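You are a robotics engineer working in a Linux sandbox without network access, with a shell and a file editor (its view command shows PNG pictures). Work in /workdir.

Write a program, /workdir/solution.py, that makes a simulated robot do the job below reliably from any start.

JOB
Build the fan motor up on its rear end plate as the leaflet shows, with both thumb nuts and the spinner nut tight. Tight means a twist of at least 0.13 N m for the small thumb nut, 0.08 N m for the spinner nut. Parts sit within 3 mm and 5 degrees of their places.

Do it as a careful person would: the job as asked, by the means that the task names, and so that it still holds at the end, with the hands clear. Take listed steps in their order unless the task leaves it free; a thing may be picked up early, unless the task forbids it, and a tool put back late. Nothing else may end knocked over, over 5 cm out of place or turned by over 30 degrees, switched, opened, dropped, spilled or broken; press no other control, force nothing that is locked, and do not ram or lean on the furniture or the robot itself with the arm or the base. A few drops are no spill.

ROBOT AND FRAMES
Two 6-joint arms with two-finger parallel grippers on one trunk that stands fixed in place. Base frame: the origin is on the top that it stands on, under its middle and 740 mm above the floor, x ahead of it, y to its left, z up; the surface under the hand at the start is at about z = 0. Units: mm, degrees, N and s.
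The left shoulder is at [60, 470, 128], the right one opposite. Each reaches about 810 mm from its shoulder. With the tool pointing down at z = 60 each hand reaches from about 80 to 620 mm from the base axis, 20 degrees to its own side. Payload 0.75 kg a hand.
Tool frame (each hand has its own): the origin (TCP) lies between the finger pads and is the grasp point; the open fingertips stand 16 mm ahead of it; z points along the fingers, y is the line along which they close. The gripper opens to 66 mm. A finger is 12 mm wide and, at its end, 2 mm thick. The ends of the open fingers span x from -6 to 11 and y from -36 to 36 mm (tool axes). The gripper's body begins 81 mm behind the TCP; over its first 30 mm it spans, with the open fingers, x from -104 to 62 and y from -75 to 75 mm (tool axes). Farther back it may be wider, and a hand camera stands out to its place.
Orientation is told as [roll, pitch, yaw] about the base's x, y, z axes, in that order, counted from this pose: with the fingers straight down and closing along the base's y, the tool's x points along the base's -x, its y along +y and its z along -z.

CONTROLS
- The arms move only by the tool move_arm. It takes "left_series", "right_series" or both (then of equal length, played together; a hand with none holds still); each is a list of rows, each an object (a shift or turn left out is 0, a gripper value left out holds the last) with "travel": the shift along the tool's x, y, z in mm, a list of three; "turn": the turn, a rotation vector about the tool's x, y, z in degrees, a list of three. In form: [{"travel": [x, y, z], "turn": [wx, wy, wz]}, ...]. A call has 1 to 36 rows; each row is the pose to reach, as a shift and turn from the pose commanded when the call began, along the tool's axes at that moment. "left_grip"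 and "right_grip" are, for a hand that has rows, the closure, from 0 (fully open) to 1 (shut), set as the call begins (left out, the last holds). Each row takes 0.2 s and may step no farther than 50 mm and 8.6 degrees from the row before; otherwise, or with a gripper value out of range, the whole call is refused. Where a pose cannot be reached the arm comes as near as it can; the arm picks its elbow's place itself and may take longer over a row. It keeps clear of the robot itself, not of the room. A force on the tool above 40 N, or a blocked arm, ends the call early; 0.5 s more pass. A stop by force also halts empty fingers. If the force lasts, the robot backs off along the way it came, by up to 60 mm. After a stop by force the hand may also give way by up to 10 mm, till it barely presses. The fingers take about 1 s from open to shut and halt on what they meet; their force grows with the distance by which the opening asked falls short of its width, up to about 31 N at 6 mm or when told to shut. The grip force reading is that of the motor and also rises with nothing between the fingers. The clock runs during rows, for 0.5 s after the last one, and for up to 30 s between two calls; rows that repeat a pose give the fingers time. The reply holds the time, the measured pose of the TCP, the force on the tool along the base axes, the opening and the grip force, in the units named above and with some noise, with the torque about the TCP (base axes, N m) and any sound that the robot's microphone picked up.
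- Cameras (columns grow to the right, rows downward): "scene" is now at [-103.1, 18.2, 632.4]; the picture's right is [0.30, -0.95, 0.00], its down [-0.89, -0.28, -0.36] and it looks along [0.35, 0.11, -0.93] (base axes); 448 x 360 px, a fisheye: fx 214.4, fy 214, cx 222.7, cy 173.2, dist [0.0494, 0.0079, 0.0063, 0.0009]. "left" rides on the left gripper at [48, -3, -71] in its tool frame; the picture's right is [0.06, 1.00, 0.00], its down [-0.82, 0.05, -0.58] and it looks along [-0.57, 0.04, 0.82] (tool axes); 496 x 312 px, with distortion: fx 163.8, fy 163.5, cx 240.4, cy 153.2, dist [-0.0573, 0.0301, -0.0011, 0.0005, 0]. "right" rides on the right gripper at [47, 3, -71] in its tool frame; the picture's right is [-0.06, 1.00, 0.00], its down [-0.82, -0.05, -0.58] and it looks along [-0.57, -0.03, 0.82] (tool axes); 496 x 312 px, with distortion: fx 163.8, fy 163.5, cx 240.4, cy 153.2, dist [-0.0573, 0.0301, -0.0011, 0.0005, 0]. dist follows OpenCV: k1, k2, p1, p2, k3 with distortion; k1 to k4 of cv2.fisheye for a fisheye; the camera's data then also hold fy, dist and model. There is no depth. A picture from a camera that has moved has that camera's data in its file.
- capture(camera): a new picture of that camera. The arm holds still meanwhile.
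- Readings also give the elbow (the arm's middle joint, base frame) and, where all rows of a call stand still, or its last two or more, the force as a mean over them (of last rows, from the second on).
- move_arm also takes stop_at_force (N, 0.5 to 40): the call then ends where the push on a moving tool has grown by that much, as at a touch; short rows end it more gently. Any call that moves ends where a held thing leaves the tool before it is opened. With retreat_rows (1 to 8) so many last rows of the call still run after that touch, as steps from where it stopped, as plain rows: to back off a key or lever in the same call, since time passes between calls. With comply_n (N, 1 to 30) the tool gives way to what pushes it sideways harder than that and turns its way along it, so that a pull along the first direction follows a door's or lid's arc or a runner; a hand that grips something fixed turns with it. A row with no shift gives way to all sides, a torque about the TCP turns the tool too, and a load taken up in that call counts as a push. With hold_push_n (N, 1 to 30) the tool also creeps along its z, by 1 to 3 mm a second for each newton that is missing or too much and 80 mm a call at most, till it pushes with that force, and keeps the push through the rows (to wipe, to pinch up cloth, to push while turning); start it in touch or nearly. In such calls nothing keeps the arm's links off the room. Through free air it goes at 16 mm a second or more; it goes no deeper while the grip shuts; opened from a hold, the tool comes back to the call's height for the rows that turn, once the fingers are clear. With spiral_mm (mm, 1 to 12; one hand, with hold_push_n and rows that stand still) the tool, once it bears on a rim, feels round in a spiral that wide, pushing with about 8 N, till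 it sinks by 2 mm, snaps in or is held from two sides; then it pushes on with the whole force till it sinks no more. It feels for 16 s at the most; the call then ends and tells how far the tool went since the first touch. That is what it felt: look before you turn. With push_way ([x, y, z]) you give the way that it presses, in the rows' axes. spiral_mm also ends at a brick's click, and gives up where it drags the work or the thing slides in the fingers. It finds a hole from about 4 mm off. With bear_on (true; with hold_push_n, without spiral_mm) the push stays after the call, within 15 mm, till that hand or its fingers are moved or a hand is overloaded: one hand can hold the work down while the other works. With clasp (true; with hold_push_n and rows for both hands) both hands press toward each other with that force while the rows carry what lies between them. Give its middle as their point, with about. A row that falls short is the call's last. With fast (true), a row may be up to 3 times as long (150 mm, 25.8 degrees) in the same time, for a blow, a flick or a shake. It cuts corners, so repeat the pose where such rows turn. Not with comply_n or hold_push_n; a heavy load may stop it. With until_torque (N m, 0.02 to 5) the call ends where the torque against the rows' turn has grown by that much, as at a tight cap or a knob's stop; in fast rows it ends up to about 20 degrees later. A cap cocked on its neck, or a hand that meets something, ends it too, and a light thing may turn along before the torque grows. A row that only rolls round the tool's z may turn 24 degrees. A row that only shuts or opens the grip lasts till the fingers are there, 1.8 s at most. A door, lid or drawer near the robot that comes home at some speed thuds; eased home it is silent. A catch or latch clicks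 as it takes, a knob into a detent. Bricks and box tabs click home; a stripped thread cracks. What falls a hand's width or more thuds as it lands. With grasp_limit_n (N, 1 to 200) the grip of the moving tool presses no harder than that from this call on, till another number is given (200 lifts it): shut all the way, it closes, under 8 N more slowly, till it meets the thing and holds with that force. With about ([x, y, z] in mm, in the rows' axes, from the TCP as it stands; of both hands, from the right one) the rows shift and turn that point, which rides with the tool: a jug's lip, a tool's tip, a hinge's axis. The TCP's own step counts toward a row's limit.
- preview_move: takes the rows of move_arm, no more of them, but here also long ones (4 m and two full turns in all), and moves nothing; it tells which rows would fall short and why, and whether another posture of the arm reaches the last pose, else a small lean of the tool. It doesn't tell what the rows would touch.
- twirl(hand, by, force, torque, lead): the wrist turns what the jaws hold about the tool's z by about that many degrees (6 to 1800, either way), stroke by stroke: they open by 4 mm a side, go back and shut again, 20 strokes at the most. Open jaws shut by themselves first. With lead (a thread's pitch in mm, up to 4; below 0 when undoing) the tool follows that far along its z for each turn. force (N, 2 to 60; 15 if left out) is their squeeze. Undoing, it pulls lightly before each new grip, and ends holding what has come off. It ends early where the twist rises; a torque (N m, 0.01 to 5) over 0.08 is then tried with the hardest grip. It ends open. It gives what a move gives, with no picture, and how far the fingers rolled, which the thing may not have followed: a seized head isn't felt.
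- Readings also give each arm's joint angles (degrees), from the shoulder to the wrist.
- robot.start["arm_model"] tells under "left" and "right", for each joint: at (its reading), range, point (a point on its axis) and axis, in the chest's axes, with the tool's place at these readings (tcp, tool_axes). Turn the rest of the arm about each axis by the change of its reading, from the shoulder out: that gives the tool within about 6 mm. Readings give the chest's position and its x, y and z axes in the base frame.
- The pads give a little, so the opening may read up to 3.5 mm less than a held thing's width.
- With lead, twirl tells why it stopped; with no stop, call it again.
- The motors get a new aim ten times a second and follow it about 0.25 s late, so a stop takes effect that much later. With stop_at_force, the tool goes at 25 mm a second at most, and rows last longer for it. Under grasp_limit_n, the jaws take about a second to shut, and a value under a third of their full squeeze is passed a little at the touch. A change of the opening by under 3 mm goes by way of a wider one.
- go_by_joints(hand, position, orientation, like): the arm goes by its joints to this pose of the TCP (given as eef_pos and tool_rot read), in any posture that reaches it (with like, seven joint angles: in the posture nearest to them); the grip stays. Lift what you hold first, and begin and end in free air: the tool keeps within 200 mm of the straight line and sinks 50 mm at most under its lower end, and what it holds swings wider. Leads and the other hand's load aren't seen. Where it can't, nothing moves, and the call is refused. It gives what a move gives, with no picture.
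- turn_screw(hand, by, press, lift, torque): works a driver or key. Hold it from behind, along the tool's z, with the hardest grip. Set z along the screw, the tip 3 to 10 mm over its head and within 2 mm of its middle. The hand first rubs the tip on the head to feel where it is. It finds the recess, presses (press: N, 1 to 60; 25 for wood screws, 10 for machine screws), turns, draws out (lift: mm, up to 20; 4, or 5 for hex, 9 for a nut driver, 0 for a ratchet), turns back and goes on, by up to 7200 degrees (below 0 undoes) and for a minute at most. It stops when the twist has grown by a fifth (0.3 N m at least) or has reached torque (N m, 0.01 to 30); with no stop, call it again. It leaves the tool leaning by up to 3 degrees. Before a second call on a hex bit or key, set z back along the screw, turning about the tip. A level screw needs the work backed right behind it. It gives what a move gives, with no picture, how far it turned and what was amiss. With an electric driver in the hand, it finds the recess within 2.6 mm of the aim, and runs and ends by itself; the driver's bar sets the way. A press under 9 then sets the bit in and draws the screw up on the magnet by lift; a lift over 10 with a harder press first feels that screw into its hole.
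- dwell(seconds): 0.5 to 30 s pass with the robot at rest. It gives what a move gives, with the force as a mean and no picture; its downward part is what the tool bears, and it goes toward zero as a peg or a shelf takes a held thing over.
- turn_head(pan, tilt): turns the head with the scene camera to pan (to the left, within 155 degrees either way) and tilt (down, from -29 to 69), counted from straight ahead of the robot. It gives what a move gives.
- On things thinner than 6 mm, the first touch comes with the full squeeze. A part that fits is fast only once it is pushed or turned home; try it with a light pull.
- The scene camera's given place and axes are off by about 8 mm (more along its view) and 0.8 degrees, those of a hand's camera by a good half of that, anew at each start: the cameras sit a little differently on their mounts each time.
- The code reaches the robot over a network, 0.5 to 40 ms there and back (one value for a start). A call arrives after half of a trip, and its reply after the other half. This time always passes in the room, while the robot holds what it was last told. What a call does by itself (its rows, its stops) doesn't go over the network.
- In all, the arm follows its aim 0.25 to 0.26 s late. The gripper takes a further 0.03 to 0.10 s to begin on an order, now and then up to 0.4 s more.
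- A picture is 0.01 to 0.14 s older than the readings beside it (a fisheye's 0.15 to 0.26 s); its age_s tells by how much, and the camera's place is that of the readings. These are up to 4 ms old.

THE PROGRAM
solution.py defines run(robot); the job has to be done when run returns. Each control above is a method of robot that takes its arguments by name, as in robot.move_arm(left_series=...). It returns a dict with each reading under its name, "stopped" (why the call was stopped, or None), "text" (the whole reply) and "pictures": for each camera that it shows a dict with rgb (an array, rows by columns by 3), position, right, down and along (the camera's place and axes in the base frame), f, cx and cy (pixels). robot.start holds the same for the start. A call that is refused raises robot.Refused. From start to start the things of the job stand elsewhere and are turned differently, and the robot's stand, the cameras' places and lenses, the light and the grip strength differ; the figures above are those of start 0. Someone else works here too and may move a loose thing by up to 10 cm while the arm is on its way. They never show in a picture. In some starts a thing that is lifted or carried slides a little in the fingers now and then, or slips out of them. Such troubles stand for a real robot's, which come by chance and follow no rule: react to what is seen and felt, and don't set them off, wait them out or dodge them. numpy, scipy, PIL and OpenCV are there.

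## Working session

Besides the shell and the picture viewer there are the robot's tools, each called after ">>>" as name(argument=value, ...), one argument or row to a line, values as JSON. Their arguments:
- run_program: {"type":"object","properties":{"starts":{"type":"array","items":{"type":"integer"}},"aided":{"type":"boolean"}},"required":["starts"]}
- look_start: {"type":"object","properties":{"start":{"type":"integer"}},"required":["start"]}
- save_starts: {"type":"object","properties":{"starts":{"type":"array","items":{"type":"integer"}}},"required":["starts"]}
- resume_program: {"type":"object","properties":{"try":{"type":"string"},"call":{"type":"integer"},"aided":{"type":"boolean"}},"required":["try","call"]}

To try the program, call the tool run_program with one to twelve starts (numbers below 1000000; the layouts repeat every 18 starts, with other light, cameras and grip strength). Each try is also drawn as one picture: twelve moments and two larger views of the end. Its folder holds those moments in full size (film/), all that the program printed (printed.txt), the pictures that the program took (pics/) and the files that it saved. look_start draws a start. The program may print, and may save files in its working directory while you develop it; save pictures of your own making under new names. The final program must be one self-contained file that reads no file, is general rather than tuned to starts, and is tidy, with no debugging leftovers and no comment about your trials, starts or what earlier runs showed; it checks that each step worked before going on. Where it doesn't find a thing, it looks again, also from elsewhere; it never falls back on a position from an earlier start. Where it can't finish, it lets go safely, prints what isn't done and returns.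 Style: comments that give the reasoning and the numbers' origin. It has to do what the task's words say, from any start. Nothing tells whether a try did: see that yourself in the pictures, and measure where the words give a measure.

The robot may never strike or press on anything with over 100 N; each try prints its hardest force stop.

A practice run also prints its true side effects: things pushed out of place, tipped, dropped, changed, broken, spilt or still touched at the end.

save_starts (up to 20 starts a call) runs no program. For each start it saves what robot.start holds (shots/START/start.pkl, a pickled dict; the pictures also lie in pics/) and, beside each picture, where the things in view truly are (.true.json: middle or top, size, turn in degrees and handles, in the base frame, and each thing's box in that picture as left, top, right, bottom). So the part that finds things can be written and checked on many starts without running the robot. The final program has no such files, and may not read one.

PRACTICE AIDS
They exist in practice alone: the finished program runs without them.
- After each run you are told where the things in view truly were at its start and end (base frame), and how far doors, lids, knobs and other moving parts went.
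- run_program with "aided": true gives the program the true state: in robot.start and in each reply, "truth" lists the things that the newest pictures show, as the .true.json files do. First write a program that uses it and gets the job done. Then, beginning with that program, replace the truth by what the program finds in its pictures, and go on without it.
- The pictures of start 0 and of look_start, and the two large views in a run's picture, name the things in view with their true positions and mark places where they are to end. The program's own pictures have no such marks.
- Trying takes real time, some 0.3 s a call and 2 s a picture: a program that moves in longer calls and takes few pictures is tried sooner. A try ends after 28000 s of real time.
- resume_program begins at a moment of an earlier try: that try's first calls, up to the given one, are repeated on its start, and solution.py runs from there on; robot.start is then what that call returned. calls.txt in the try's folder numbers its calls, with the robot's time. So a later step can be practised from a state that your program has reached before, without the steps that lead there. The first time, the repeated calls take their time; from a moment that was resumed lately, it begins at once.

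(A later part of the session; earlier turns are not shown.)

```bash
cd /workdir; cat src/j_find.py src/l_job.py
```

```text
# ------------------------------------------------------------ finding things

CELL = 1.25         # mm for each cell of a map of the table


class Patch:
    """A rectangle of the table, as a grid of cells, and what a set of views shows of it."""

    def __init__(self, views, low, high):
        self.views, self.low = views, np.array(low, float)
        self.size = np.int32(np.ceil((np.array(high) - low) / CELL / 8)) * 8
        self._edges = {}

    def place(self, cells):
        return self.low + np.array(cells) * CELL

    def flattened(self, view, height):
        """The view's picture laid on a level: its cells, their colours, and how finely the view shows each."""
        reach = 1.3 * (view.position[2] - height)
        first, last = (np.int32(np.clip((view.position[:2] + way * reach - self.low) / CELL / 8, 0, self.size // 8)) * 8
                       for way in (-1, 1))
        if (last - first).min() < 16:
            return None
        xs, ys = (self.low[i] + (np.arange(first[i], last[i], 4) + 1.5) * CELL for i in (0, 1))
        points = np.stack(np.broadcast_arrays(xs[:, None], ys, height), axis=-1)
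        pixels = cv2.resize(np.float32(view.project(points)), None, fx=4, fy=4)
        ranges = np.linalg.norm(points - view.position, axis=-1)
        fineness = (view.position[2] - height) * view.matrix[0, 0] / ranges**2 * (ranges < 1.6 * reach / 1.3)
        free = cv2.erode(cv2.remap(view.free(), pixels, None, cv2.INTER_NEAREST), np.ones((5, 5), np.uint8))
        return ((slice(first[0], last[0]), slice(first[1], last[1])),
                cv2.remap(np.float32(view.rgb), pixels, None, cv2.INTER_CUBIC),
                cv2.resize(np.float32(fineness), None, fx=4, fy=4) * (free > 0))

    def edges(self, height):
        """Edges that the views agree on at a level, as complex numbers: their size tells how clear an
        edge is (up to 1), their angle is twice that of its normal."""
        if height not in self._edges:
            total, weights = np.zeros(self.size, np.complex64), np.full(self.size, 0.02, np.float32)
            for cells, rgb, fineness in filter(None, (self.flattened(view, height) for view in self.views)):
                gx, gy = (cv2.Scharr(rgb, -1, *order, scale=1 / 32) for order in ((0, 1), (1, 0)))
                mean = np.full((1, 3), 1 / 3, np.float32)
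                edge = cv2.transform(gx * gx - gy * gy, mean) + 2j * cv2.transform(gx * gy, mean)
                contrast = np.sqrt(abs(edge)) + 1e-3
                total[cells] += edge / (contrast * (contrast + 6 * CELL * fineness)) * fineness**3
                weights[cells] += fineness**3
            self._edges[height] = total / weights
        return self._edges[height]

    def rings(self, height, diameters, count):
        """The places where these concentric circles fit best at a level, with their scores."""
        half = int(max(diameters) / 2 / CELL) + 3
        offsets = (np.arange(-half, half + 1)[:, None] + 1j * np.arange(-half, half + 1)) * CELL
        band = sum(np.exp(-((abs(offsets) - diameter / 2) / 0.8)**2) / diameter**0.5 for diameter in diameters)
        kernel, edges = band / band.sum() * np.exp(2j * np.angle(offsets)), self.edges(height)
        score = sum(cv2.filter2D(np.ascontiguousarray(part(edges)), -1, np.float32(part(kernel)))
                    for part in (np.real, np.imag))
        peaks = np.argwhere((score == cv2.dilate(score, np.ones((9, 9), np.uint8))) & (score > 0.05))
        peaks = peaks[np.argsort(-score[tuple(peaks.T)])[:count]]
        return [(self.place(peak), score[tuple(peak)]) for peak in peaks]


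def nearest_views(views, thing, count):
    """The views that show the thing's top from nearest."""
    rim = circle(CENTRE, 12, thing.kind.rings[0], 10.0)[:, :3] @ thing.axes.T + thing.position
    showing = [view for view in views if view.shows(rim).all()]
    return sorted(showing, key=lambda view: np.linalg.norm(view.position - rim[0]))[:count]


def colour_misfit(thing, views):
    """How many of its kind's spreads the thing's colour is off."""
    diameter, height = thing.kind.paint
    points = circle(CENTRE, diameter / 2, height, 2.0)[:, :3] @ thing.axes.T + thing.position
    # 8 grey levels are added, so that the grain in dark things does not make a colour.
    red, green, blue = np.median([np.log((sample(view.rgb, view.project(points)).mean(0) + 8) / (view.table_colour() + 8))
                                  for view in views], axis=0)
    colour = np.array([red - green, blue - green, (red + green + blue) / 3])
    return np.linalg.norm((colour - thing.kind.colour) / thing.kind.colour_spread)


def covers(thing, points, margin=0.0):
    """Whether points lie over or under the thing."""
    local = (np.asarray(points)[..., :2] - thing.position[:2]) @ thing.axes[:2, :2]
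    return np.any([(local @ solid.normals[:-2, :2].T < solid.offsets[:-2] + margin).all(-1)
                   for solid in thing.shape if isinstance(solid, Prism)], axis=0)


def settle_on_edges(thing, views, others):
    """Fits a thing that is known to within a few millimetres. Returns it with the share of edges found."""
    kind, lean = thing.kind, 0
    if kind.square:
        thing = search(thing, views[:3], 2, [(0, 0, yaw) for yaw in range(0, 90, 6)], others)[0]
    if kind in (PLATE, IMPELLER):
        # They are wide and flat, and may lie aslant on other things.
        leans = [(x, y, 0) for x in range(-21, 22, 7) for y in range(-21, 22, 7) if np.hypot(x, y) < 23]
        thing, lean = search(thing, views[:4], 3, leans, others, range(-6, 7, 2))[0], 4
    if kind.square or kind is FIXTURE:
        yaws = (0, 90) if kind.square else range(-6, 7, 2)
        thing = fit(thing, views, [2, 2, 1.5, lean, lean, 4], others, reaches=(2, 1.5))[0]
        thing = search(thing, views, 1, [(0, 0, yaw) for yaw in yaws], others)[0]
    return fit(thing, views, [2, 2, 1.5, lean, lean, 3], others, reaches=(1.5, 1, 1))


def levelled(thing):
    """A part put exactly level at the height of what it lies on, unless it lies aslant or on other things."""
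    foot = min(thing.kind.feet, key=lambda foot: abs(foot - thing.position[2]))
    if thing.kind is PLATE and (thing.tilt() > 2.5 or foot > min(PLATE.feet)):
        return thing
    # The lean of the impeller's small hub is measured to about 4 degrees, its height to 0.7 mm.
    if thing.kind is IMPELLER and (thing.tilt() > 9 or thing.position[2] > 1.5):
        return thing
    return Thing(thing.kind, (*thing.at(z=thing.kind.height)[:2], foot), about_z(thing.yaw()))


def sightings(patch, kind, others):
    """Things of a kind that a patch may show, clear of the others, each with its merit."""
    level, diameters = kind.rings
    for foot in kind.feet:
        for place, _ in patch.rings(foot + level, diameters, 6 if kind.large else 30):
            thing = Thing(kind, (*place, foot))
            if any(covers(other, place) for other in others):
                continue
            views = nearest_views(patch.views, thing, 6)
            if len(views) >= 2 and colour_misfit(thing, views) < 3.6:
                near = [other for other in others if np.linalg.norm(other.position[:2] - place) < 110]
                thing, share = settle_on_edges(thing, views, near)
                # Real parts show half their edges or more; a colour one spread off weighs like 3 % of them.
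                yield thing, share - 0.03 * colour_misfit(thing, views)**2


def alike(thing, other):
    return thing.kind is other.kind and np.linalg.norm(thing.position - other.position) < 4


def find(patch, wanted, known, fixed, doubted):
    """The best matches for a list of kinds, from the patch or among the known things, with their merits.

    Doubted things are earlier matches that did not hold from near."""
    found = {}
    # Large things go first, since their holes and rims look like small rings.
    for group in [[kind] for kind in KINDS if kind.large] + [[kind for kind in KINDS if not kind.large]]:
        candidates = {thing: merit for thing, merit in known.items() if thing.kind in group}
        for kind in group:
            if sum(thing.kind is kind and merit > 0.5 for thing, merit in known.items()) < wanted.count(kind):
                for thing, merit in sightings(patch, kind, fixed + list(found)):
                    candidates[thing] = merit - 0.12 * sum(alike(thing, other) for other in doubted)
        for thing in sorted(candidates, key=candidates.get, reverse=True):
            if (candidates[thing] > 0.28 and not any(covers(other, thing.position, 2) for other in found)
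                    and sum(other.kind is thing.kind for other in found) < wanted.count(thing.kind)):
                found[thing] = candidates[thing]
    return found


def across_rail(views, thing):
    """The direction (degrees) across the rail that a thing lies on, from the edges next to it."""
    patch = Patch(views, thing.position[:2] - 20, thing.position[:2] + 20)
    distance = np.linalg.norm(patch.place(np.moveaxis(np.indices(patch.size), 0, -1)) - thing.position[:2], axis=-1)
    return np.angle(patch.edges(RAIL)[(distance > 9) & (distance < 17)].mean(), deg=True) / 2


# ------------------------------------------------------------------ handling

# The left hand's round over the table (x, y, z of the tips, yaw, pitch, roll); the right hand's is its mirror
# image. The tilts and turns let the pictures tell the errors of the single joints apart.
ROUND = [(260, 440, 200, 0, 0, 0), (380, 420, 190, 0, 8, 0), (380, 280, 175, 0, 0, 10), (380, 140, 190, 0, 5, -10),
         (360, 20, 175, 0, 0, 0), (270, 20, 190, 0, 10, 0), (270, 160, 175, 0, 15, 0), (270, 300, 190, 0, -12, 0),
         (150, 250, 175, 0, 10, 0), (150, 130, 190, 0, 0, 12), (160, 20, 175, 0, 8, 0),
         (170, 60, 175, -60, 0, 0), (290, 30, 175, -90, 0, 0), (330, 150, 180, -100, 10, 0), (340, 290, 190, -90, 0, -12),
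         (300, 410, 175, -120, 0, 0), (200, 240, 175, -170, 0, 0),
         (180, 130, 180, 80, 0, 0), (310, 70, 175, 70, 0, 0), (330, 230, 180, 90, 10, 0), (300, 370, 175, 90, 0, 12)]
LOOKOUTS = [(side, (x, sign * y, z), about_z(sign * yaw) @ tool_axes(0, pitch, sign * roll))
            for side, sign in SIGN.items() for x, y, z, yaw, pitch, roll in ROUND if side == "left" or y < 400]

OFF_AXIS = 2.5      # from a nut to the fingertips' middle along the hand's x, so that it lies near the wrist's axis


class Handling:
    """Finds the parts, picks them up and sets them down."""

    def __init__(self, robot):
        self.arms = {side: Arm(robot, side) for side in SIGN}
        self.left, self.right = self.arms.values()
        self.out = {self.left, self.right}      # the arms that are not parked
        self.bench = Bench()
        self.views = {}                         # the newest view from each lookout
        self.unsure = None                      # a place where the hands may have upset something
        self.origin = None                      # the part picked up last, as it stood, and the hand's axes there

    # Ways

    def travel(self, arm, tip, axes, **options):
        """Goes up, across and down, with the other arm out of the way."""
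        if arm not in self.out:
            for other in list(self.out):
                self.park(other)
            self.out.add(arm)
        height = self.bench.carry_height(arm)
        start, end = np.r_[arm.tip[:2], max(height, arm.tip[2])], np.r_[tip[:2], max(height, tip[2])]
        points = [arm.tip + 25 * UP, start, start] if arm.tip[2] < height - 25 else [start]
        poses = [(point, arm.axes) for point in points]
        if np.linalg.norm(turn_between(arm.axes, axes)) > 35 or np.linalg.norm(end - start) > 170:
            poses += [(mid_table(start), arm.axes), (mid_table(end), axes)]
        poses += [(end, axes)] + [(np.array(tip, float), axes)] * bool(tip[2] < height)
        arm.go(*[(point, arm.leaned(point, turned)) for point, turned in poses], rest=2, **options)

    def park(self, arm):
        self.travel(arm, np.array([250.0, 420 * SIGN[arm.side], 230]), tool_axes(0))
        self.out.discard(arm)

    # Looking

    def look_from(self, numbers):
        for number in sorted(numbers):
            side, tip, axes = LOOKOUTS[number]
            # A picture serves wherever the hand has got to.
            with suppress(Trouble):
                self.travel(self.arms[side], np.array(tip, float), axes, opening=FULL_OPENING, step=42)
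            self.views[number] = self.arms[side].look()
            note("survey", number, quiet=True)  #dev
        return [self.views[number] for number in numbers]

    def first_survey(self):
        """Calibrates the arms on a round of pictures, and finds the rear end plate and the parts in them."""
        bench = self.bench
        for arm in self.arms.values():
            arm.draw_in()
        self.park(self.right)
        for _ in range(2):
            views = self.look_from(range(len(LOOKOUTS)))
            calibration = Calibration(views, {side: arm.errors for side, arm in self.arms.items()})
            found = find(Patch(views, *TABLE), [FIXTURE] + bench.wanted, {}, [], [])
            if any(thing.kind is FIXTURE and merit > 0.4 for thing, merit in found.items()):
                break
        else:
            raise Trouble("the rear end plate is not to be seen")
        calibration.add_landmarks([thing for thing, merit in found.items() if merit > 0.45 and thing.kind is not PLATE])
        for arm in self.arms.values():
            arm.read(arm.reply)
        for thing, merit in found.items():
            lean = 2 * (thing.kind in (PLATE, IMPELLER))
            thing = fit(thing, nearest_views(views, thing, 8), [5, 5, 4, lean, lean, 2], reaches=(4, 3, 2, 1.5, 1, 1))[0]
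            if thing.kind is FIXTURE:
                bench.built.append(thing)
            else:
                bench.loose[levelled(thing)] = merit
        bench.note_tall(calibration.points)
        bench.note_clutter(Patch(views, *TABLE))
        note("errors", {side: arm.errors.values for side, arm in self.arms.items()}, quiet=True)  #dev
        note("found", bench.loose)  #dev
        # Close views from three sides give the plate's pose in the posture that the arm will work in.
        views, above = [], bench.built[0].at(z=115)
        self.travel(self.left, above, tool_axes(45))
        for yaw in (45, WORK_YAW, -135):
            self.left.go((above, tool_axes(yaw)), rest=2)
            views.append(self.left.look())
        note("fixture", bench.built[0])  #dev
        bench.built[0], share = fit(bench.built[0], views, [2, 2, 1, 0, 0, 1], list(bench.loose))
        note("fixture", bench.built[0], share)  #dev
        if share < 0.3:
            raise Trouble("the rear end plate could not be measured")

    def survey(self, place=None):
        """Looks again for the loose parts round a place, or all over the table."""
        bench, numbers, corners = self.bench, list(self.views), TABLE
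        if place is not None:
            spot = np.r_[place[:2], 10][None]
            numbers = sorted((number for number in numbers if self.views[number].shows(spot)[0]),
                             key=lambda number: np.linalg.norm(self.views[number].position - spot))[:9]
            # Things are moved by up to 100 mm.
            corners = place[:2] + np.array([[-130], [130]])
        patch = Patch(self.look_from(numbers), *corners)
        # What the new views would not show well stays as it is known.
        known = {thing: merit for thing, merit in bench.loose.items()
                 if (abs(thing.position[:2] - corners.mean(0)) > np.ptp(corners, axis=0) / 2 - 30).any()
                 or len(nearest_views(patch.views, thing, 3)) < 3}
        found = find(patch, bench.wanted, known, bench.built, bench.doubted)
        bench.loose = {levelled(thing): merit for thing, merit in found.items()}
        bench.note_clutter(patch)
        note("found", place, bench.loose)  #dev

    def seek(self, things):
        """Looks for parts that are not where they were seen: nearby, or anywhere if the sightings were faint."""
        merit = max([self.bench.loose.pop(thing) for thing in things])
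        self.survey(things[0].position if merit > 0.45 else None)

    def watch(self, arm):
        """Takes a picture, and makes sure that the parts in it are still where they were."""
        view = arm.look()
        gone = self.bench.missing(view)
        note("watch", gone, quiet=not gone)  #dev
        if gone:
            self.bench.doubted += gone
            self.seek(gone)
            self.bench.faint += gone
            raise Trouble(f"a {gone[0].kind.name} was not where it had been")
        return view

    def part(self, kind):
        """A loose part of a kind: of those that were seen well the nearest to the motor, as it may get in the way."""
        for surveys in range(4):
            if surveys:
                self.survey()
            parts = [thing for thing in self.bench.loose if thing.kind is kind]
            if parts:
                return max(parts, key=lambda thing: (min(self.bench.loose[thing], 0.5),
                                                     -np.linalg.norm(thing.position - self.bench.built[0].position)))
        raise Lost(f"no {kind.name} is to be seen standing on the table")

    # Picking up and setting down

    def best_grasp(self, thing, more=()):
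        """The best way for either hand to take a part, even if more things were to stand about."""
        if thing.kind.square:
            yaws = thing.yaw() + np.arange(0, 360, 90)
        elif thing.kind is WASHER and thing.position[2] > 5:
            # It is too thin to be gripped above its rail, so the fingers go down on either side of that.
            yaws = across_rail(list(self.views.values()), thing) + np.array([90, -90])
        else:
            yaws = np.arange(0, 360, 15)
        obstacles = np.vstack([self.bench.obstacles(thing)] + [other.cloud() for other in more])
        grasps = list(self.bench.grasps(self.left, thing, yaws, [0], obstacles))
        if not any(grasp.merit > 5 for grasp in grasps):
            grasps += self.bench.grasps(self.left, thing, yaws, [-24, -12, 12, 24, 32], obstacles)
            # The right hand helps if it can pass the part on, or else to bring it nearer.
            if (any(out_of_reach(spot) < 0 for spot in self.bench.spots(thing, "right")[:1])
                    or not any(grasp.room > 3 for grasp in grasps)):
                grasps += self.bench.grasps(self.right, thing, yaws, [-24, -12, 0, 12, 24], obstacles)
        return max(grasps, key=lambda grasp: grasp.merit + 3 * min(grasp.room - 1.5, 0), default=None)

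    def pick(self, thing, grasp):
        if grasp is None or grasp.room < -3:
            raise Trouble(f"the fingers have no room at the {thing.kind.name}")
        arm, axes, kind = grasp.arm, grasp.axes, thing.kind
        note("pick", thing, arm.side, "yaw %.0f lean %.0f room %.1f merit %.1f open %.0f" % (np.degrees(np.arctan2(-axes[0, 1], axes[1, 1])), np.degrees(np.arccos(min(1, -axes[2, 2]))), grasp.room, grasp.merit, grasp.opening))  #dev
        self.travel(arm, np.r_[thing.position[:2], self.bench.carry_height(arm)], axes, opening=FULL_OPENING)
        self.watch(arm)
        above = thing.at(z=kind.height + 22)
        arm.go((above, arm.leaned(above, axes)), opening=min(FULL_OPENING, kind.width + 36), rest=2)
        view, others = self.watch(arm), self.bench.things(thing)
        seen, score = search(thing, [view], 8, others=others)
        lean = 1.5 * (thing.tilt() > 1)
        seen, share = fit(seen, [view], [2, 2, 0.3, lean, lean, 3 * kind.square], others)
        note("seen", seen, seen.position - thing.position, score, share, colour_misfit(seen, [view]))  #dev
        if score < 0.34 or share < 0.3:
            self.bench.doubted.append(thing)
            self.seek([thing])
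            raise Trouble(f"the {kind.name} did not show from near")
        self.bench.tried.append((thing, axes))
        self.unsure = thing.position
        axes = seen.axes @ thing.axes.T @ axes
        tip = seen.at(z=kind.grip) + OFF_AXIS * axes[:, 0] * (kind in (NUT, SPINNER) and grasp.direct)
        # A plate that lies on other parts is gripped higher, so that they stay behind.
        tip[2] = max(tip[2] + (kind is PLATE and tip[2] > 4), 1.0 + 6 * abs(axes[2, 0]))
        above = tip + (kind.height - kind.grip + 4) * UP
        arm.go((above, arm.leaned(above, axes)), opening=grasp.opening)
        arm.settle(tip + min(kind.height - kind.grip + 3, 15) * UP, axes, 1.0)
        arm.go((tip + UP, axes), step=5)
        if kind is WASHER and seen.position[2] < 5:
            arm.sink(-4, 3)
            arm.relax()
        elif abs(arm.tip - tip).max() > 0.8:
            arm.settle(tip, axes, 0.7, tries=3, rise=5)
        arm.rest(1, opening=0)
        note("shut", arm.tip - tip, arm.opening, arm.reply[arm.side + "_grip_force"])  #dev
        del self.bench.loose[thing]
        # The pads give, so the opening reads up to 3.5 mm less than the width.
        if not -3.5 < arm.opening - kind.width < 2:
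            arm.rest(3, opening=grasp.opening)
            raise Trouble(f"the fingers did not close on the {kind.name} as they should")
        # Closing, the fingers centre it between them.
        arm.held, self.origin = seen.within(arm.tip, arm.axes), (seen, axes)
        arm.held.position[1] = 0
        arm.gripped = arm.held
        arm.go((arm.tip + 22 * UP, arm.leaned(arm.tip + 22 * UP, axes)), step=7, rest=2)
        self.examine(arm)
        self.unsure = None

    def check_grip(self, arm):
        if arm.opening < 2:
            name, self.unsure, arm.held = arm.held.kind.name, arm.carried().position, None
            raise Trouble(f"the {name} has slipped out of the fingers")

    def examine(self, arm):
        """Measures how the part sits in the fingers, and returns the picture."""
        self.check_grip(arm)
        view, gripped, kind, fits = arm.look(), arm.gripped, arm.held.kind, []
        # It is most likely as it was seen last, or as it was gripped. But it may have slid, and a long part swung.
        guesses = [(arm.held, 0)]
        for slide in [0, *np.arange(4, kind.height - kind.grip, 2)]:
            for swing in (0, -2.5, 2.5, -5, 5) if kind is ROTOR else (0,):
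                slid = Thing(kind, gripped.at(z=-slide), gripped.axes)
                guesses.append((slid.out_of(np.zeros(3), turn([0, swing, 0])), 0.08 * (slide > 0) + 0.01 * abs(swing)))
        for guess, doubt in guesses:
            guess = guess.out_of(arm.tip, arm.axes)
            spread = [0.6, 0.5, 0.75 if doubt else 0.15, 0.5, 0.7, 2 * kind.square]
            seen = fit(guess, [view], spread, frame=arm.axes)[0]
            # From the camera's side a slide down looks much like a shift across, which is the less likely.
            across = (seen.position - guess.position) @ arm.axes[:, 0]
            fits.append((rim_score(seen, view) - 0.02 * across**2 - doubt, seen))
        merit, seen = max(fits, key=lambda each: each[0])
        note("held", arm.held, seen.within(arm.tip, arm.axes).position - arm.held.position, merit, arm.opening, seen.within(arm.tip, arm.axes))  #dev
        arm.held = seen.within(arm.tip, arm.axes)
        return view

    def lower(self, arm, height):
        """Lowers the held part's foot to a height, or till it bears on something. Returns the height that it got to."""
        # A washer is so thin that a harder push would turn it in the fingers.
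        arm.sink(height + arm.tip[2] - arm.carried().position[2], 3 if arm.held.kind is WASHER else 4.5)
        self.check_grip(arm)
        return arm.carried().position[2]

    def free_spot(self, arm):
        """Where the held part can stand, and the left hand take it well: the part there and the hand's axes, or None."""
        bench, held = self.bench, arm.held
        kind, obstacles, best = held.kind, bench.obstacles(), (-np.inf, None, None)
        for spot in bench.spots(Thing(kind, arm.carried().position), arm.side)[:150]:
            for yaw in range(0, 360, 30):
                thing = Thing(kind, (*spot, min(kind.feet)), about_z(yaw))
                axes = thing.axes @ held.axes.T
                room = bench.room_at(arm, thing, axes, min(FULL_OPENING, kind.width + 12), obstacles)
                if room is not None:
                    # The arm errs most along the line from its shoulder, so the rotor must not be free to swing that way.
                    roll = abs(arm.joints(thing.position, axes)[5])
                    merit = min(room, 12) - (abs(roll - 90) / 15 if kind is ROTOR else roll / 120)
                    best = max(best, (merit, thing, axes), key=lambda option: option[0])
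            if best[0] > 8:
                break
        return best[1:] if best[0] >= 0 else None

    def set_down(self, arm):
        """Stands the held part on a free spot or, if there is none, where it came from."""
        bench, kind = self.bench, arm.held.kind
        thing, axes = self.free_spot(arm) or self.origin
        note("set down", thing)  #dev
        self.travel(arm, *arm.pose_for(thing.at(z=18), axes))
        self.examine(arm)
        axes = thing.axes @ arm.held.axes.T
        for _ in range(3):
            arm.settle(*arm.pose_for(thing.at(z=5), axes), 1.5)
            # The rotor stands on the end of its shaft, and topples if it leans by 5 degrees. Pressing it
            # on the table would bend the arm aside, and the rotor with it.
            self.lower(arm, thing.position[2] - (0.5 if kind is ROTOR else 12))
            arm.relax()
            if arm.carried().tilt() < thing.tilt() + 1.3:
                break
        down = arm.carried()
        note("down", down)  #dev
        self.release(arm, 18 if kind is ROTOR else 11)
        above = np.r_[arm.tip[:2], kind.height + 15]
        arm.go((above, arm.leaned(above, axes)), step=12)
        thing = Thing(kind, (*down.position[:2], thing.position[2]), about_z(down.yaw()))
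        bench.loose[thing] = 1.0
        return thing

    def release(self, arm, gap=11):
        arm.rest(3, opening=min(FULL_OPENING, arm.held.kind.width + gap))
        arm.held = None

    def shift(self, thing):
        """Moves a part to a free spot."""
        grasp = self.best_grasp(thing)
        self.pick(thing, grasp)
        return self.set_down(grasp.arm)

    def recover(self):
        """After a trouble: puts down what is still held, and looks again where things may have moved.

        Tells whether it put something down."""
        holding = [arm for arm in self.arms.values() if arm.held is not None]
        for arm in holding:
            arm.rest(3)     # fingers that have lost their part take a second to shut
            self.check_grip(arm)
            self.set_down(arm)
        if self.unsure is not None:
            self.survey(self.unsure)
            self.unsure = None
        return bool(holding)
```

```bash
cd /workdir; cat src/m_build.py src/n_run.py src/g_parts.py
```

```text
# ------------------------------------------------------------------ building

@dataclass
class Stroke:
    """One way of turning a nut."""
    sweep: float
    tips: float                 # the fingertips above the nut's seat
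    gap: float                  # how much wider than the nut the fingers open between strokes
    aside: float = OFF_AXIS     # from the nut to the fingertips' middle, along the hand's x
    push: tuple = (0, 0, 0)     # what the hand pushes with meanwhile (N), along its axes in mid-stroke
    limit: float = 0.0          # a stroke that ends at a twist (N m) is made slowly


@dataclass
class Screwing:
    """The strokes that run a nut down, feel for its seat, tighten it, and prove it tight."""
    run: Stroke
    seat: Stroke
    tighten: Stroke
    prove: Stroke


THREAD = 6 * 360        # degrees from where a nut's thread takes to its seat: 6 mm at a pitch of 1 mm
SCREWING = {
    # At a stud the fingers meet the shaft beyond 30 degrees either way, and beyond 15 if they reach far down.
    # Flat pads slip on a thumb nut at about 0.12 N m. Wedged between the pads' edges, it takes 0.2 and more.
    NUT: Screwing(run=Stroke(60, 8, 7),
                  seat=Stroke(26, 2.5, 9, limit=0.05),
                  tighten=Stroke(26, 2.5, 9, aside=8.5, push=(-23, 0, 0), limit=0.2),
                  prove=Stroke(26, 2.5, 9, aside=8.5, push=(-23, 0, 0), limit=0.14)),
    # Nothing can get hold of the rotor, so its bearings brake it: by about 0.003 N m for each newton across the
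    # shaft's end, and by half as much again in a quick stroke. The push stays clear of the arm's stop at 40 N.
    SPINNER: Screwing(run=Stroke(288, 3.5, 14, push=(0, 0, 9)),
                      seat=Stroke(40, 3.5, 14, push=(0, 28, 10), limit=0.05),
                      tighten=Stroke(46, 3.5, 14, push=(0, 31, 8)),
                      prove=Stroke(40, 3.5, 14, push=(0, 31, 8), limit=0.08))}


def next_aim(misses, catch):
    """Where a part is the most likely to go onto its post (mm off its place).

    Each miss is a pair of such places: where it came down, and where it stopped."""
    steps = np.arange(-4, 4.1, 0.25)
    grid = np.array([(x, y) for x in steps for y in steps])

    def goes_on(places):
        return 1 / (1 + np.exp((np.linalg.norm(places[:, None] - grid, axis=2) - catch) / 0.3))

    # The aim is off by some 0.85 mm as a rule, and now and then by 2 mm.
    chance = sum(weight * np.exp(-(grid**2).sum(1) / (2 * spread**2)) for weight, spread in [(1, 0.85), (0.05, 2)])
    for miss in misses:
        chance *= 1 - 0.85 * goes_on(miss).max(0)
    return grid[np.argmax(goes_on(grid) @ chance)]


class Assembly(Handling):
    """Puts the parts on the rear end plate, one by one."""

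    def __init__(self, robot):
        super().__init__(robot)
        self.done = []
        self.brought = False        # whether the part of the present step may be on the motor
        self.turned = 0             # degrees by which the nut put on last has been run down
        self.bias = np.zeros(3)     # from where the posts are reckoned to be to where the hand's camera sees them

    def mounting_axes(self, step):
        """The hand's axes with which a part can be put in its place: a list of choices for each way to hold it."""
        if step.kind.square:
            choices = [(0, 180), (-90, 90)]
        elif step.thread:
            choices = [[WORK_YAW + SCREWING[NUT].run.sweep / 2]]
        else:
            choices = [WORK_YAW + np.array([0, -12, 12])]
        return [[self.bench.built[0].axes @ tool_axes(yaw) for yaw in yaws] for yaws in choices]

    def mounting_room(self, step, axes, things):
        tip = self.bench.place_of(step).at(z=step.kind.grip)
        if not self.left.reaches(tip, axes):
            return -np.inf
        return min([40.0] + [clearance(tip, axes, FULL_OPENING, thing.cloud()) for thing in things])

    def make_room(self, step):
        """Moves away the parts that would hinder a step, or that it would put out of the fingers' reach."""
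        bench = self.bench
        for thing in list(bench.loose):
            # A front plate that does not lie flat on the table may hide other parts, or pin them down.
            if thing.kind is PLATE and (thing.tilt() > 1 or thing.position[2] > 4):
                self.shift(thing)
                self.survey(thing.position)
        place = bench.place_of(step)
        for thing in list(bench.loose):
            if thing.kind is not step.kind and np.linalg.norm((thing.position - place.position)[:2]) < 150:
                hinders = any(-np.inf < max(self.mounting_room(step, axes, [thing]) for axes in choices) < 5
                              for choices in self.mounting_axes(step))
                if not hinders and step.kind.large:
                    now, then = self.best_grasp(thing), self.best_grasp(thing, [place])
                    hinders = now is not None and now.room > 0 and (then is None or then.room < min(now.room - 1, 4)
                                                                    or now.direct > then.direct)
                if hinders:
                    note("in the way", thing)  #dev
                    self.shift(thing)

    def fetch(self, kind):
        """Gets a part into the left hand, gripped from straight above."""
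        thing = self.part(kind)
        for _ in range(3):
            grasp = self.best_grasp(thing)
            self.pick(thing, grasp)
            # The impeller needs a wide spot. If there is none, a leaning hand does as well on top of the motor.
            if grasp.direct or (kind is IMPELLER and grasp.arm is self.left and not self.free_spot(self.left)):
                return
            thing = self.set_down(grasp.arm)
        raise Trouble(f"the {kind.name} cannot be gripped from above")

    def line_up(self, step, axes):
        """Brings the held part over its post, and measures both. Returns the hand's axes that set the part straight."""
        arm, fixture = self.left, self.bench.built[0]
        self.travel(arm, *arm.pose_for(fixture.at(*step.at, step.entries[0] + 14) + self.bias, axes))
        view = self.examine(arm)
        if step.entries[0] >= STUD_TOP:
            post = Thing(POST, fixture.at(*step.at, SHAFT_TOP if step.at == CENTRE else STUD_TOP) + self.bias)
            others = [thing for thing in self.bench.built if thing.kind is not ROTOR] + [arm.carried()]
            # One picture tells well where an upright post is sideways, but not how far away it is.
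            seen, share = fit(post, [view], [0, 0.9, 0, 0, 0, 0], others, arm.axes, (2.5, 2, 1.5, 1, 1))
            self.bias += 0.8 * (seen.position - post.position) * (share > 0.5)
            note("post", (seen.position - post.position) @ arm.axes, share, self.bias)  #dev
        if step.kind.square:
            return fixture.axes @ about_z(180 * round((arm.carried().yaw() - fixture.yaw()) / 180)) @ arm.held.axes.T
        return arm.upright(axes) if step.kind is ROTOR else axes

    def insert(self, step, axes):
        """Lowers the held part into its place, or, if it is a nut, starts its thread.

        Where it catches on the way, it is lifted a little and tried somewhat aside."""
        arm, fixture, misses = self.left, self.bench.built[0], []
        entries = [fixture.at(z=entry)[2] for entry in step.entries]
        # Fingertips that reach below a part's foot land first.
        rest = fixture.at(z=step.seat + step.thread + max(0, -step.kind.grip))[2]
        for tries in (4, 8, 12, 16, 20):
            axes, height = self.line_up(step, axes), entries[0]
            place, self.brought = (fixture.at(*step.at) + self.bias)[:2], True
            # A slide in the fingers is not seen for certain, so the hand goes low enough for a part that has not slid.
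            slid = max(0, (arm.held.position - arm.gripped.position)[2])
            while len(misses) < tries:
                off = arm.settle(*arm.pose_for(np.r_[place + next_aim(misses, step.catch), height + 3], axes))
                note("over", off, next_aim(misses, step.catch))  #dev
                ahead, over = [entry for entry in entries if entry < height - 15], arm.carried().position[:2]
                height = self.lower(arm, ahead[0] + 8 if ahead else rest - 4 - slid)
                note("low", height - rest, arm.carried().position[:2] - place, arm.look() and "")  #dev
                if ahead and height < ahead[0] + 11:
                    height = ahead[0]
                    continue
                miss = np.array([over, arm.carried().position[:2]]) - place
                if step.thread and height < rest + 6:
                    arm.roll(60)
                    if arm.tug():
                        return
                    height = max(height, entries[0])
                # Heights are known to about 1 mm.
                elif height < rest + min(2.3 + 0.2 * len(misses), step.slack):
                    return
                misses.append(miss)
        raise Trouble(f"the {step.kind.name} would not go into its place")

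    def mount(self, step):
        """Puts the held part on the motor and lets it go."""
        arm, bench = self.left, self.bench
        choices = [axes for each in self.mounting_axes(step) for axes in each
                   if not step.kind.square or abs((bench.built[0].axes.T @ axes @ arm.held.axes.T)[0, 0]) > 0.7]
        axes = max(choices, key=lambda axes: min(self.mounting_room(step, axes, bench.loose), 8))
        self.insert(step, arm.upright(axes) if step.kind is IMPELLER else axes)
        arm.relax()
        self.release(arm, 7 if step.thread else 11)
        self.turned = 0

    # Screwing

    def regrip(self, step, how, yaw, nearer=0.0):
        """Opens the fingers round a nut and takes them to the start of a stroke that has this yaw in its middle."""
        arm, axes = self.left, tool_axes(yaw + how.sweep / 2)
        tip = self.bench.place_of(step).at(z=how.tips) + self.bias + (how.aside - nearer) * axes[:, 0]
        tolerance = 2.2 if how is SCREWING[step.kind].run else 1.0
        arm.roll_to(axes, wait=2, opening=step.kind.width + how.gap)
        for _ in range(3):
            if arm.tip[2] > tip[2] + 15:
                arm.settle(tip + 22 * UP, axes, 1.2)
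            if abs(arm.tip - tip).max() < tolerance or arm.settle(tip, axes, 1.0, rise=5)[2] < 3:
                return
            note("on top", arm.tip - tip)  #dev
            arm.go((tip + 25 * UP, axes))
        raise Trouble(f"the fingers would not go down round the {step.kind.name}")

    def flick(self, step, how, yaw):
        """A stroke for a nut that runs freely: the fingers shut on it and turn in one move."""
        self.regrip(step, how, yaw)
        self.left.roll(how.sweep, pace=21, wait=2, opening=step.kind.width - 8)
        if self.left.opening < step.kind.width - 7:
            raise Trouble(f"the {step.kind.name} is not between the fingers")

    def stroke(self, step, how, yaw):
        """Grips a nut anew, pushes on it and turns it. Tells whether the twist reached its limit."""
        arm, width = self.left, step.kind.width
        # Pads that shut too far have met the nut too near their edges.
        for nearer in (0, 1.5, 3):
            self.regrip(step, how, yaw, nearer)
            arm.rest(1, opening=0)
            if abs(arm.opening - width) < 3:
                break
        else:
            raise Trouble(f"the {step.kind.name} is not between the fingers")
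        start = arm.q
        try:
            arm.press(tool_axes(yaw) @ how.push)
            return arm.twist(how.sweep, how.limit)
        finally:
            arm.relax()
            # The rotor has play in its bearings, and is put upright again.
            if how.push[1] and arm.opening > width - 3:
                arm.follow([np.r_[start[:5], arm.q[5]]] * 3)
            arm.rest(2, opening=width + how.gap)

    def fasten(self, step):
        """Runs a nut down its thread till its seat is felt, and makes it tight."""
        how = SCREWING[step.kind]
        if step.kind is NUT:
            run, run_yaw = self.flick, self.bench.built[0].yaw() + WORK_YAW
            yaw = run_yaw
        else:
            # The wrist's range centres on the line from the shoulder, and only along that line can the arm push hard.
            x, y, _ = self.bench.built[0].position - shoulder("left")
            run, run_yaw = self.stroke, np.degrees(np.arctan2(y, x))
            yaw = run_yaw + 90
        try:
            # After a trouble the nut may be seated already. A run too long does no harm: at the seat the fingers
            # slip, or the rotor turns along.
            for goal in [0] * (self.turned > 0) + [THREAD - 60, THREAD + 300, THREAD + 660]:
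                while self.turned < goal:
                    self.turned += how.run.sweep
                    run(step, how.run, run_yaw)
                if any(self.stroke(step, how.seat, yaw) for _ in range(2)):
                    break
            for _ in range(3):
                for _ in range(2):
                    self.stroke(step, how.tighten, yaw)
                if any(self.stroke(step, how.prove, yaw) for _ in range(2)):
                    return
            print(f"The {step.kind.name} could not be proved tight.")
        finally:
            self.left.rest(2, opening=step.kind.width + how.tighten.gap)

    # Checking

    def look_at(self, step):
        """A picture of a step's place from above, between the open fingers."""
        arm, fixture = self.left, self.bench.built[0]
        above = fixture.at(*step.at, max(115, step.entries[0] + 12 + step.kind.height * (step.kind is SPINNER)))
        if np.linalg.norm((arm.tip - above)[:2]) < 8:
            arm.go((np.r_[arm.tip[:2], above[2]], arm.axes), step=20)
        else:
            self.travel(arm, above, self.mounting_axes(step)[0][0])
        arm.rest(3, opening=FULL_OPENING)
        return arm.look()

    def is_on(self, step, felt=False):
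        """Whether a step's part shows in its place, and not on the table.

        Grey on grey shows faintly, which will do if the part was felt to go down into its place."""
        bench = self.bench
        on_table = sum(thing.kind is step.kind and merit > 0.45 for thing, merit in bench.loose.items())
        if on_table >= bench.wanted.count(step.kind):
            return False
        view, place = self.look_at(step), bench.place_of(step)
        score = search(place, [view], 2.5, others=bench.built, heights=np.arange(0, step.thread + 1))[1]
        note("inspect", step.kind.name, np.zeros(3), 0, score, 0, 0)  #dev
        # A bearing's rings look like those of what it sits on, so it has to score higher.
        return score > (0.58 if step.kind is BEARING else 0.43) - 0.08 * felt

    def attempt(self, step):
        """One go at a step. After a trouble it goes on from where the part has got to."""
        if self.recover() or not self.brought or not self.is_on(step):
            self.brought = False
            self.make_room(step)
            self.fetch(step.kind)
            self.mount(step)
        if step.thread:
            self.fasten(step)
        if not self.is_on(step, felt=True):
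            self.unsure = self.bench.built[0].position
            raise Trouble(f"the {step.kind.name} is not in its place")
        self.bench.built.append(self.bench.place_of(step))
        self.bench.wanted.remove(step.kind)

    def build(self):
        self.first_survey()
        for step in STEPS:
            note("STEP", step.kind.name)  #dev
            self.brought = False
            for _ in range(14):
                try:
                    self.attempt(step)
                    break
                except Lost:
                    raise
                except Trouble as trouble:
                    print(f"Trying again, as {trouble}.")
                    note("TROUBLE", str(trouble), self.left.look() and "")  #dev
            else:
                raise Trouble(f"the {step.kind.name} could not be fitted")
            self.done.append(step)

    def leave(self):
        """Lets go of anything held, on a free spot if it can, and takes both hands away."""
        for arm in (self.left, self.right):
            with suppress(Trouble):
                if arm.held is not None:
                    self.set_down(arm)
            if arm.held is not None:
                arm.sink(0, 4.5)
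                arm.relax()
                self.release(arm)
            if arm in self.out:
                self.park(arm)


def run(robot):
    robot = Logged(robot)  #dev
    job = Assembly(robot)
    try:
        job.build()
    except (Trouble, robot.Refused) as trouble:
        print(f"Stopped, as {trouble}. Not done:", ", ".join(step.kind.name for step in STEPS if step not in job.done))
        note("GAVE UP", str(trouble))  #dev
    except Exception: note("CRASH", traceback.format_exc()); print(traceback.format_exc()[-600:])  #dev
    try:
        job.leave()
    except (Trouble, robot.Refused) as trouble:
        print(f"The hands could not be taken clear, as {trouble}.")
    finally: note("END", len(job.done)); robot.close()  #dev


# --------------------------------------------------------------------- parts

@dataclass(eq=False)
class Kind:
    """What the parts of one kind have in common. Sizes and colours are measured from pictures of them."""
    name: str
    shape: list             # solids, standing on z = 0
    rings: tuple            # a height, and the diameters of circles there that show from above
    paint: tuple            # diameter and height of a circle on which it has its colour
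    colour: tuple           # logarithms of red / green, blue / green and brightness, against the table's
    colour_spread: tuple
    width: float = 0.0      # where it is gripped
    grip: float = 0.0       # the fingertips above its foot
    feet: tuple = (0.0,)    # heights at which it may lie
    square: bool = False

    @property
    def height(self):
        return max(solid.top for solid in self.shape)

    @property
    def large(self):
        return self.height > 25 or self.width > 25


def ring(width, height, bore, rings=()):
    return [Prism(width, 0, height, holes=[(0, 0, bore)], rings=rings)]


CENTRE = (0.0, 0.0)
STUDS = [(22.75, -22.75), (-22.75, 22.75)]
VENTS = [(19.05, 19.05, 9.7), (-19.05, -19.05, 9.7)]
PLATE_LEVEL = 30.0          # the rear end plate's top above the table: the fixture's z = 0
STUD_TOP = 70.0
RAIL = 17.0                 # the wooden rests that bearings and washers lie on

FIXTURE = Kind("rear end plate",
               [Prism(58, -4, 0, corner=6.4, holes=VENTS + [(0, 0, 9.3)]), Prism(25.3, 0, 2.6, holes=[(0, 0, 21.2)]),
                Prism(73.4, -PLATE_LEVEL, -18.2, corner=4, length=111.7)]
               + [Prism(5, 0, STUD_TOP, at=stud) for stud in STUDS]
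               + [Prism(8, -18.2, -18.1, at=(x, y)) for x in (-28.9, 28.9) for y in (-49, 49)],
               (3, (24, 9.3)), (36, 0), (-0.1, 0.19, 0.42), (0.06, 0.07, 0.25), feet=(PLATE_LEVEL,))
BEARING = Kind("bearing", ring(22, 7, 8, rings=(17.6, 12.2)),
               (7, (22, 12.2)), (15, 7), (-0.08, 0.17, -0.25), (0.06, 0.07, 0.3), 22, 3.5, (RAIL, 0))
SLEEVE = Kind("sleeve", ring(11.9, 16, 6.4),
              (16, (11.9, 6.4)), (9, 14), (-0.09, 0.16, 0.23), (0.06, 0.07, 0.25), 12, 5)
STATOR = Kind("stator", [Prism(58, 8, 28, corner=6.6, holes=[(*stud, 8) for stud in STUDS] + [(0, 0, 32.3)]),
                         Prism(49, 28, 34.5, holes=[(0, 0, 34.4)]), Prism(49, 0, 8, holes=[(0, 0, 34.4)])],
              (33, (49, 34.4)), (42, 34), (0.38, -0.26, -0.36), (0.12, 0.12, 0.3), 58, 15, square=True)
ROTOR = Kind("rotor", [Prism(7, 0, 23), Prism(29, 23, 44.5), Prism(7, 44.5, 88), Prism(5.3, 88, 114.5), Prism(5.3, 114.5, 126.3)],
             (45, (30,)), (20, 45), (-0.09, 0.17, 0.1), (0.06, 0.07, 0.3), 7, 82)
SPACER = Kind("red spacer", ring(13.8, 12.5, 7.8),
              (13, (13.8, 7.8)), (10.5, 11), (0.7, 0.1, -0.33), (0.22, 0.1, 0.3), 14, 5)
PLATE = Kind("front end plate", [Prism(58, 0, 4, corner=6.4, holes=[(*stud, 6.2) for stud in STUDS] + VENTS + [(0, 0, 9.6)]),
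                                 Prism(25.4, 4, 7.3, holes=[(0, 0, 9.6)])],
             (7.3, (25.4, 9.6)), (36, 4), (-0.12, 0.18, 0.38), (0.06, 0.07, 0.25), 58, -0.3, (1.7, 8.7, 16.7), square=True)
WASHER = Kind("washer", ring(14.4, 2.3, 7),
              (3, (14.4, 7)), (10.7, 2), (0.0, 0.07, -0.5), (0.1, 0.1, 0.25), 14.5, -1.5, (RAIL, 0))
NUT = Kind("thumb nut", ring(16.5, 14, 6.5),
           (13, (16.5, 6.5)), (11.5, 13), (0.02, -0.4, 0.1), (0.12, 0.16, 0.4), 16.5, 6)
COLLAR = Kind("blue collar", ring(17.8, 8.3, 6.2),
              (9, (17.8, 6.2)), (12, 8), (-0.38, 0.59, -0.03), (0.14, 0.14, 0.3), 18, 1.8)
IMPELLER = Kind("impeller", ring(28, 21.5, 7.5) + [Blades(120, 0, 12)],
                (20, (28, 7.5)), (20, 21), (-0.75, 0.21, -0.04), (0.22, 0.1, 0.3), 28, 17, (0, 12, 24))
SPINNER = Kind("spinner nut", [Prism(23.4, 0, 10), Dome(22.3, 10, 23.3)],
               (9, (23.4,)), (14, 18), (-0.05, 0.16, -0.86), (0.08, 0.08, 0.28), 23.5, 3.5)
POST = Kind("top of a stud or of the shaft", [Prism(5.5, -25, 0)], (), (), (), ())
KINDS = [FIXTURE, STATOR, IMPELLER, ROTOR, PLATE, SPINNER, BEARING, COLLAR, SPACER, NUT, WASHER, SLEEVE]


@dataclass(eq=False)
class Step:
    """One part's place on the rear end plate. Heights are those of its foot, and add up from the parts' sizes."""
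    kind: Kind
    at: tuple
    seat: float         # where it ends
    entries: tuple      # where, on its way down, it meets a post or a hole
    thread: float = 0.0     # how far above its seat it rests before it is screwed down
    slack: float = 4.0      # how far above its place it may be let go, if it will not go lower
    catch: float = 1.4      # from how far aside its chamfer and the post's guide it on


SHAFT_TOP = 118.5
STEPS = [Step(BEARING, CENTRE, 0, (3,)),
         *[Step(SLEEVE, stud, 0, (STUD_TOP,)) for stud in STUDS],
         Step(STATOR, CENTRE, 8, (STUD_TOP - 8,)),
         Step(ROTOR, CENTRE, -8.7, (19,)),
         Step(SPACER, CENTRE, 36.3, (SHAFT_TOP,)),
         Step(BEARING, CENTRE, 49, (SHAFT_TOP,)),
         *[Step(SLEEVE, stud, 36, (STUD_TOP,)) for stud in STUDS],
         Step(PLATE, CENTRE, 52, (SHAFT_TOP + 2, STUD_TOP), slack=3),
         *[Step(WASHER, stud, 56.8, (STUD_TOP + 1,), catch=0.9) for stud in STUDS],
         *[Step(NUT, stud, 59, (STUD_TOP,), 6.3) for stud in STUDS],
         Step(COLLAR, CENTRE, 79.5, (SHAFT_TOP,), catch=0.9),
         Step(IMPELLER, CENTRE, 88.7, (SHAFT_TOP,)),
         Step(SPINNER, CENTRE, 111, (SHAFT_TOP,), 6.0)]
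```

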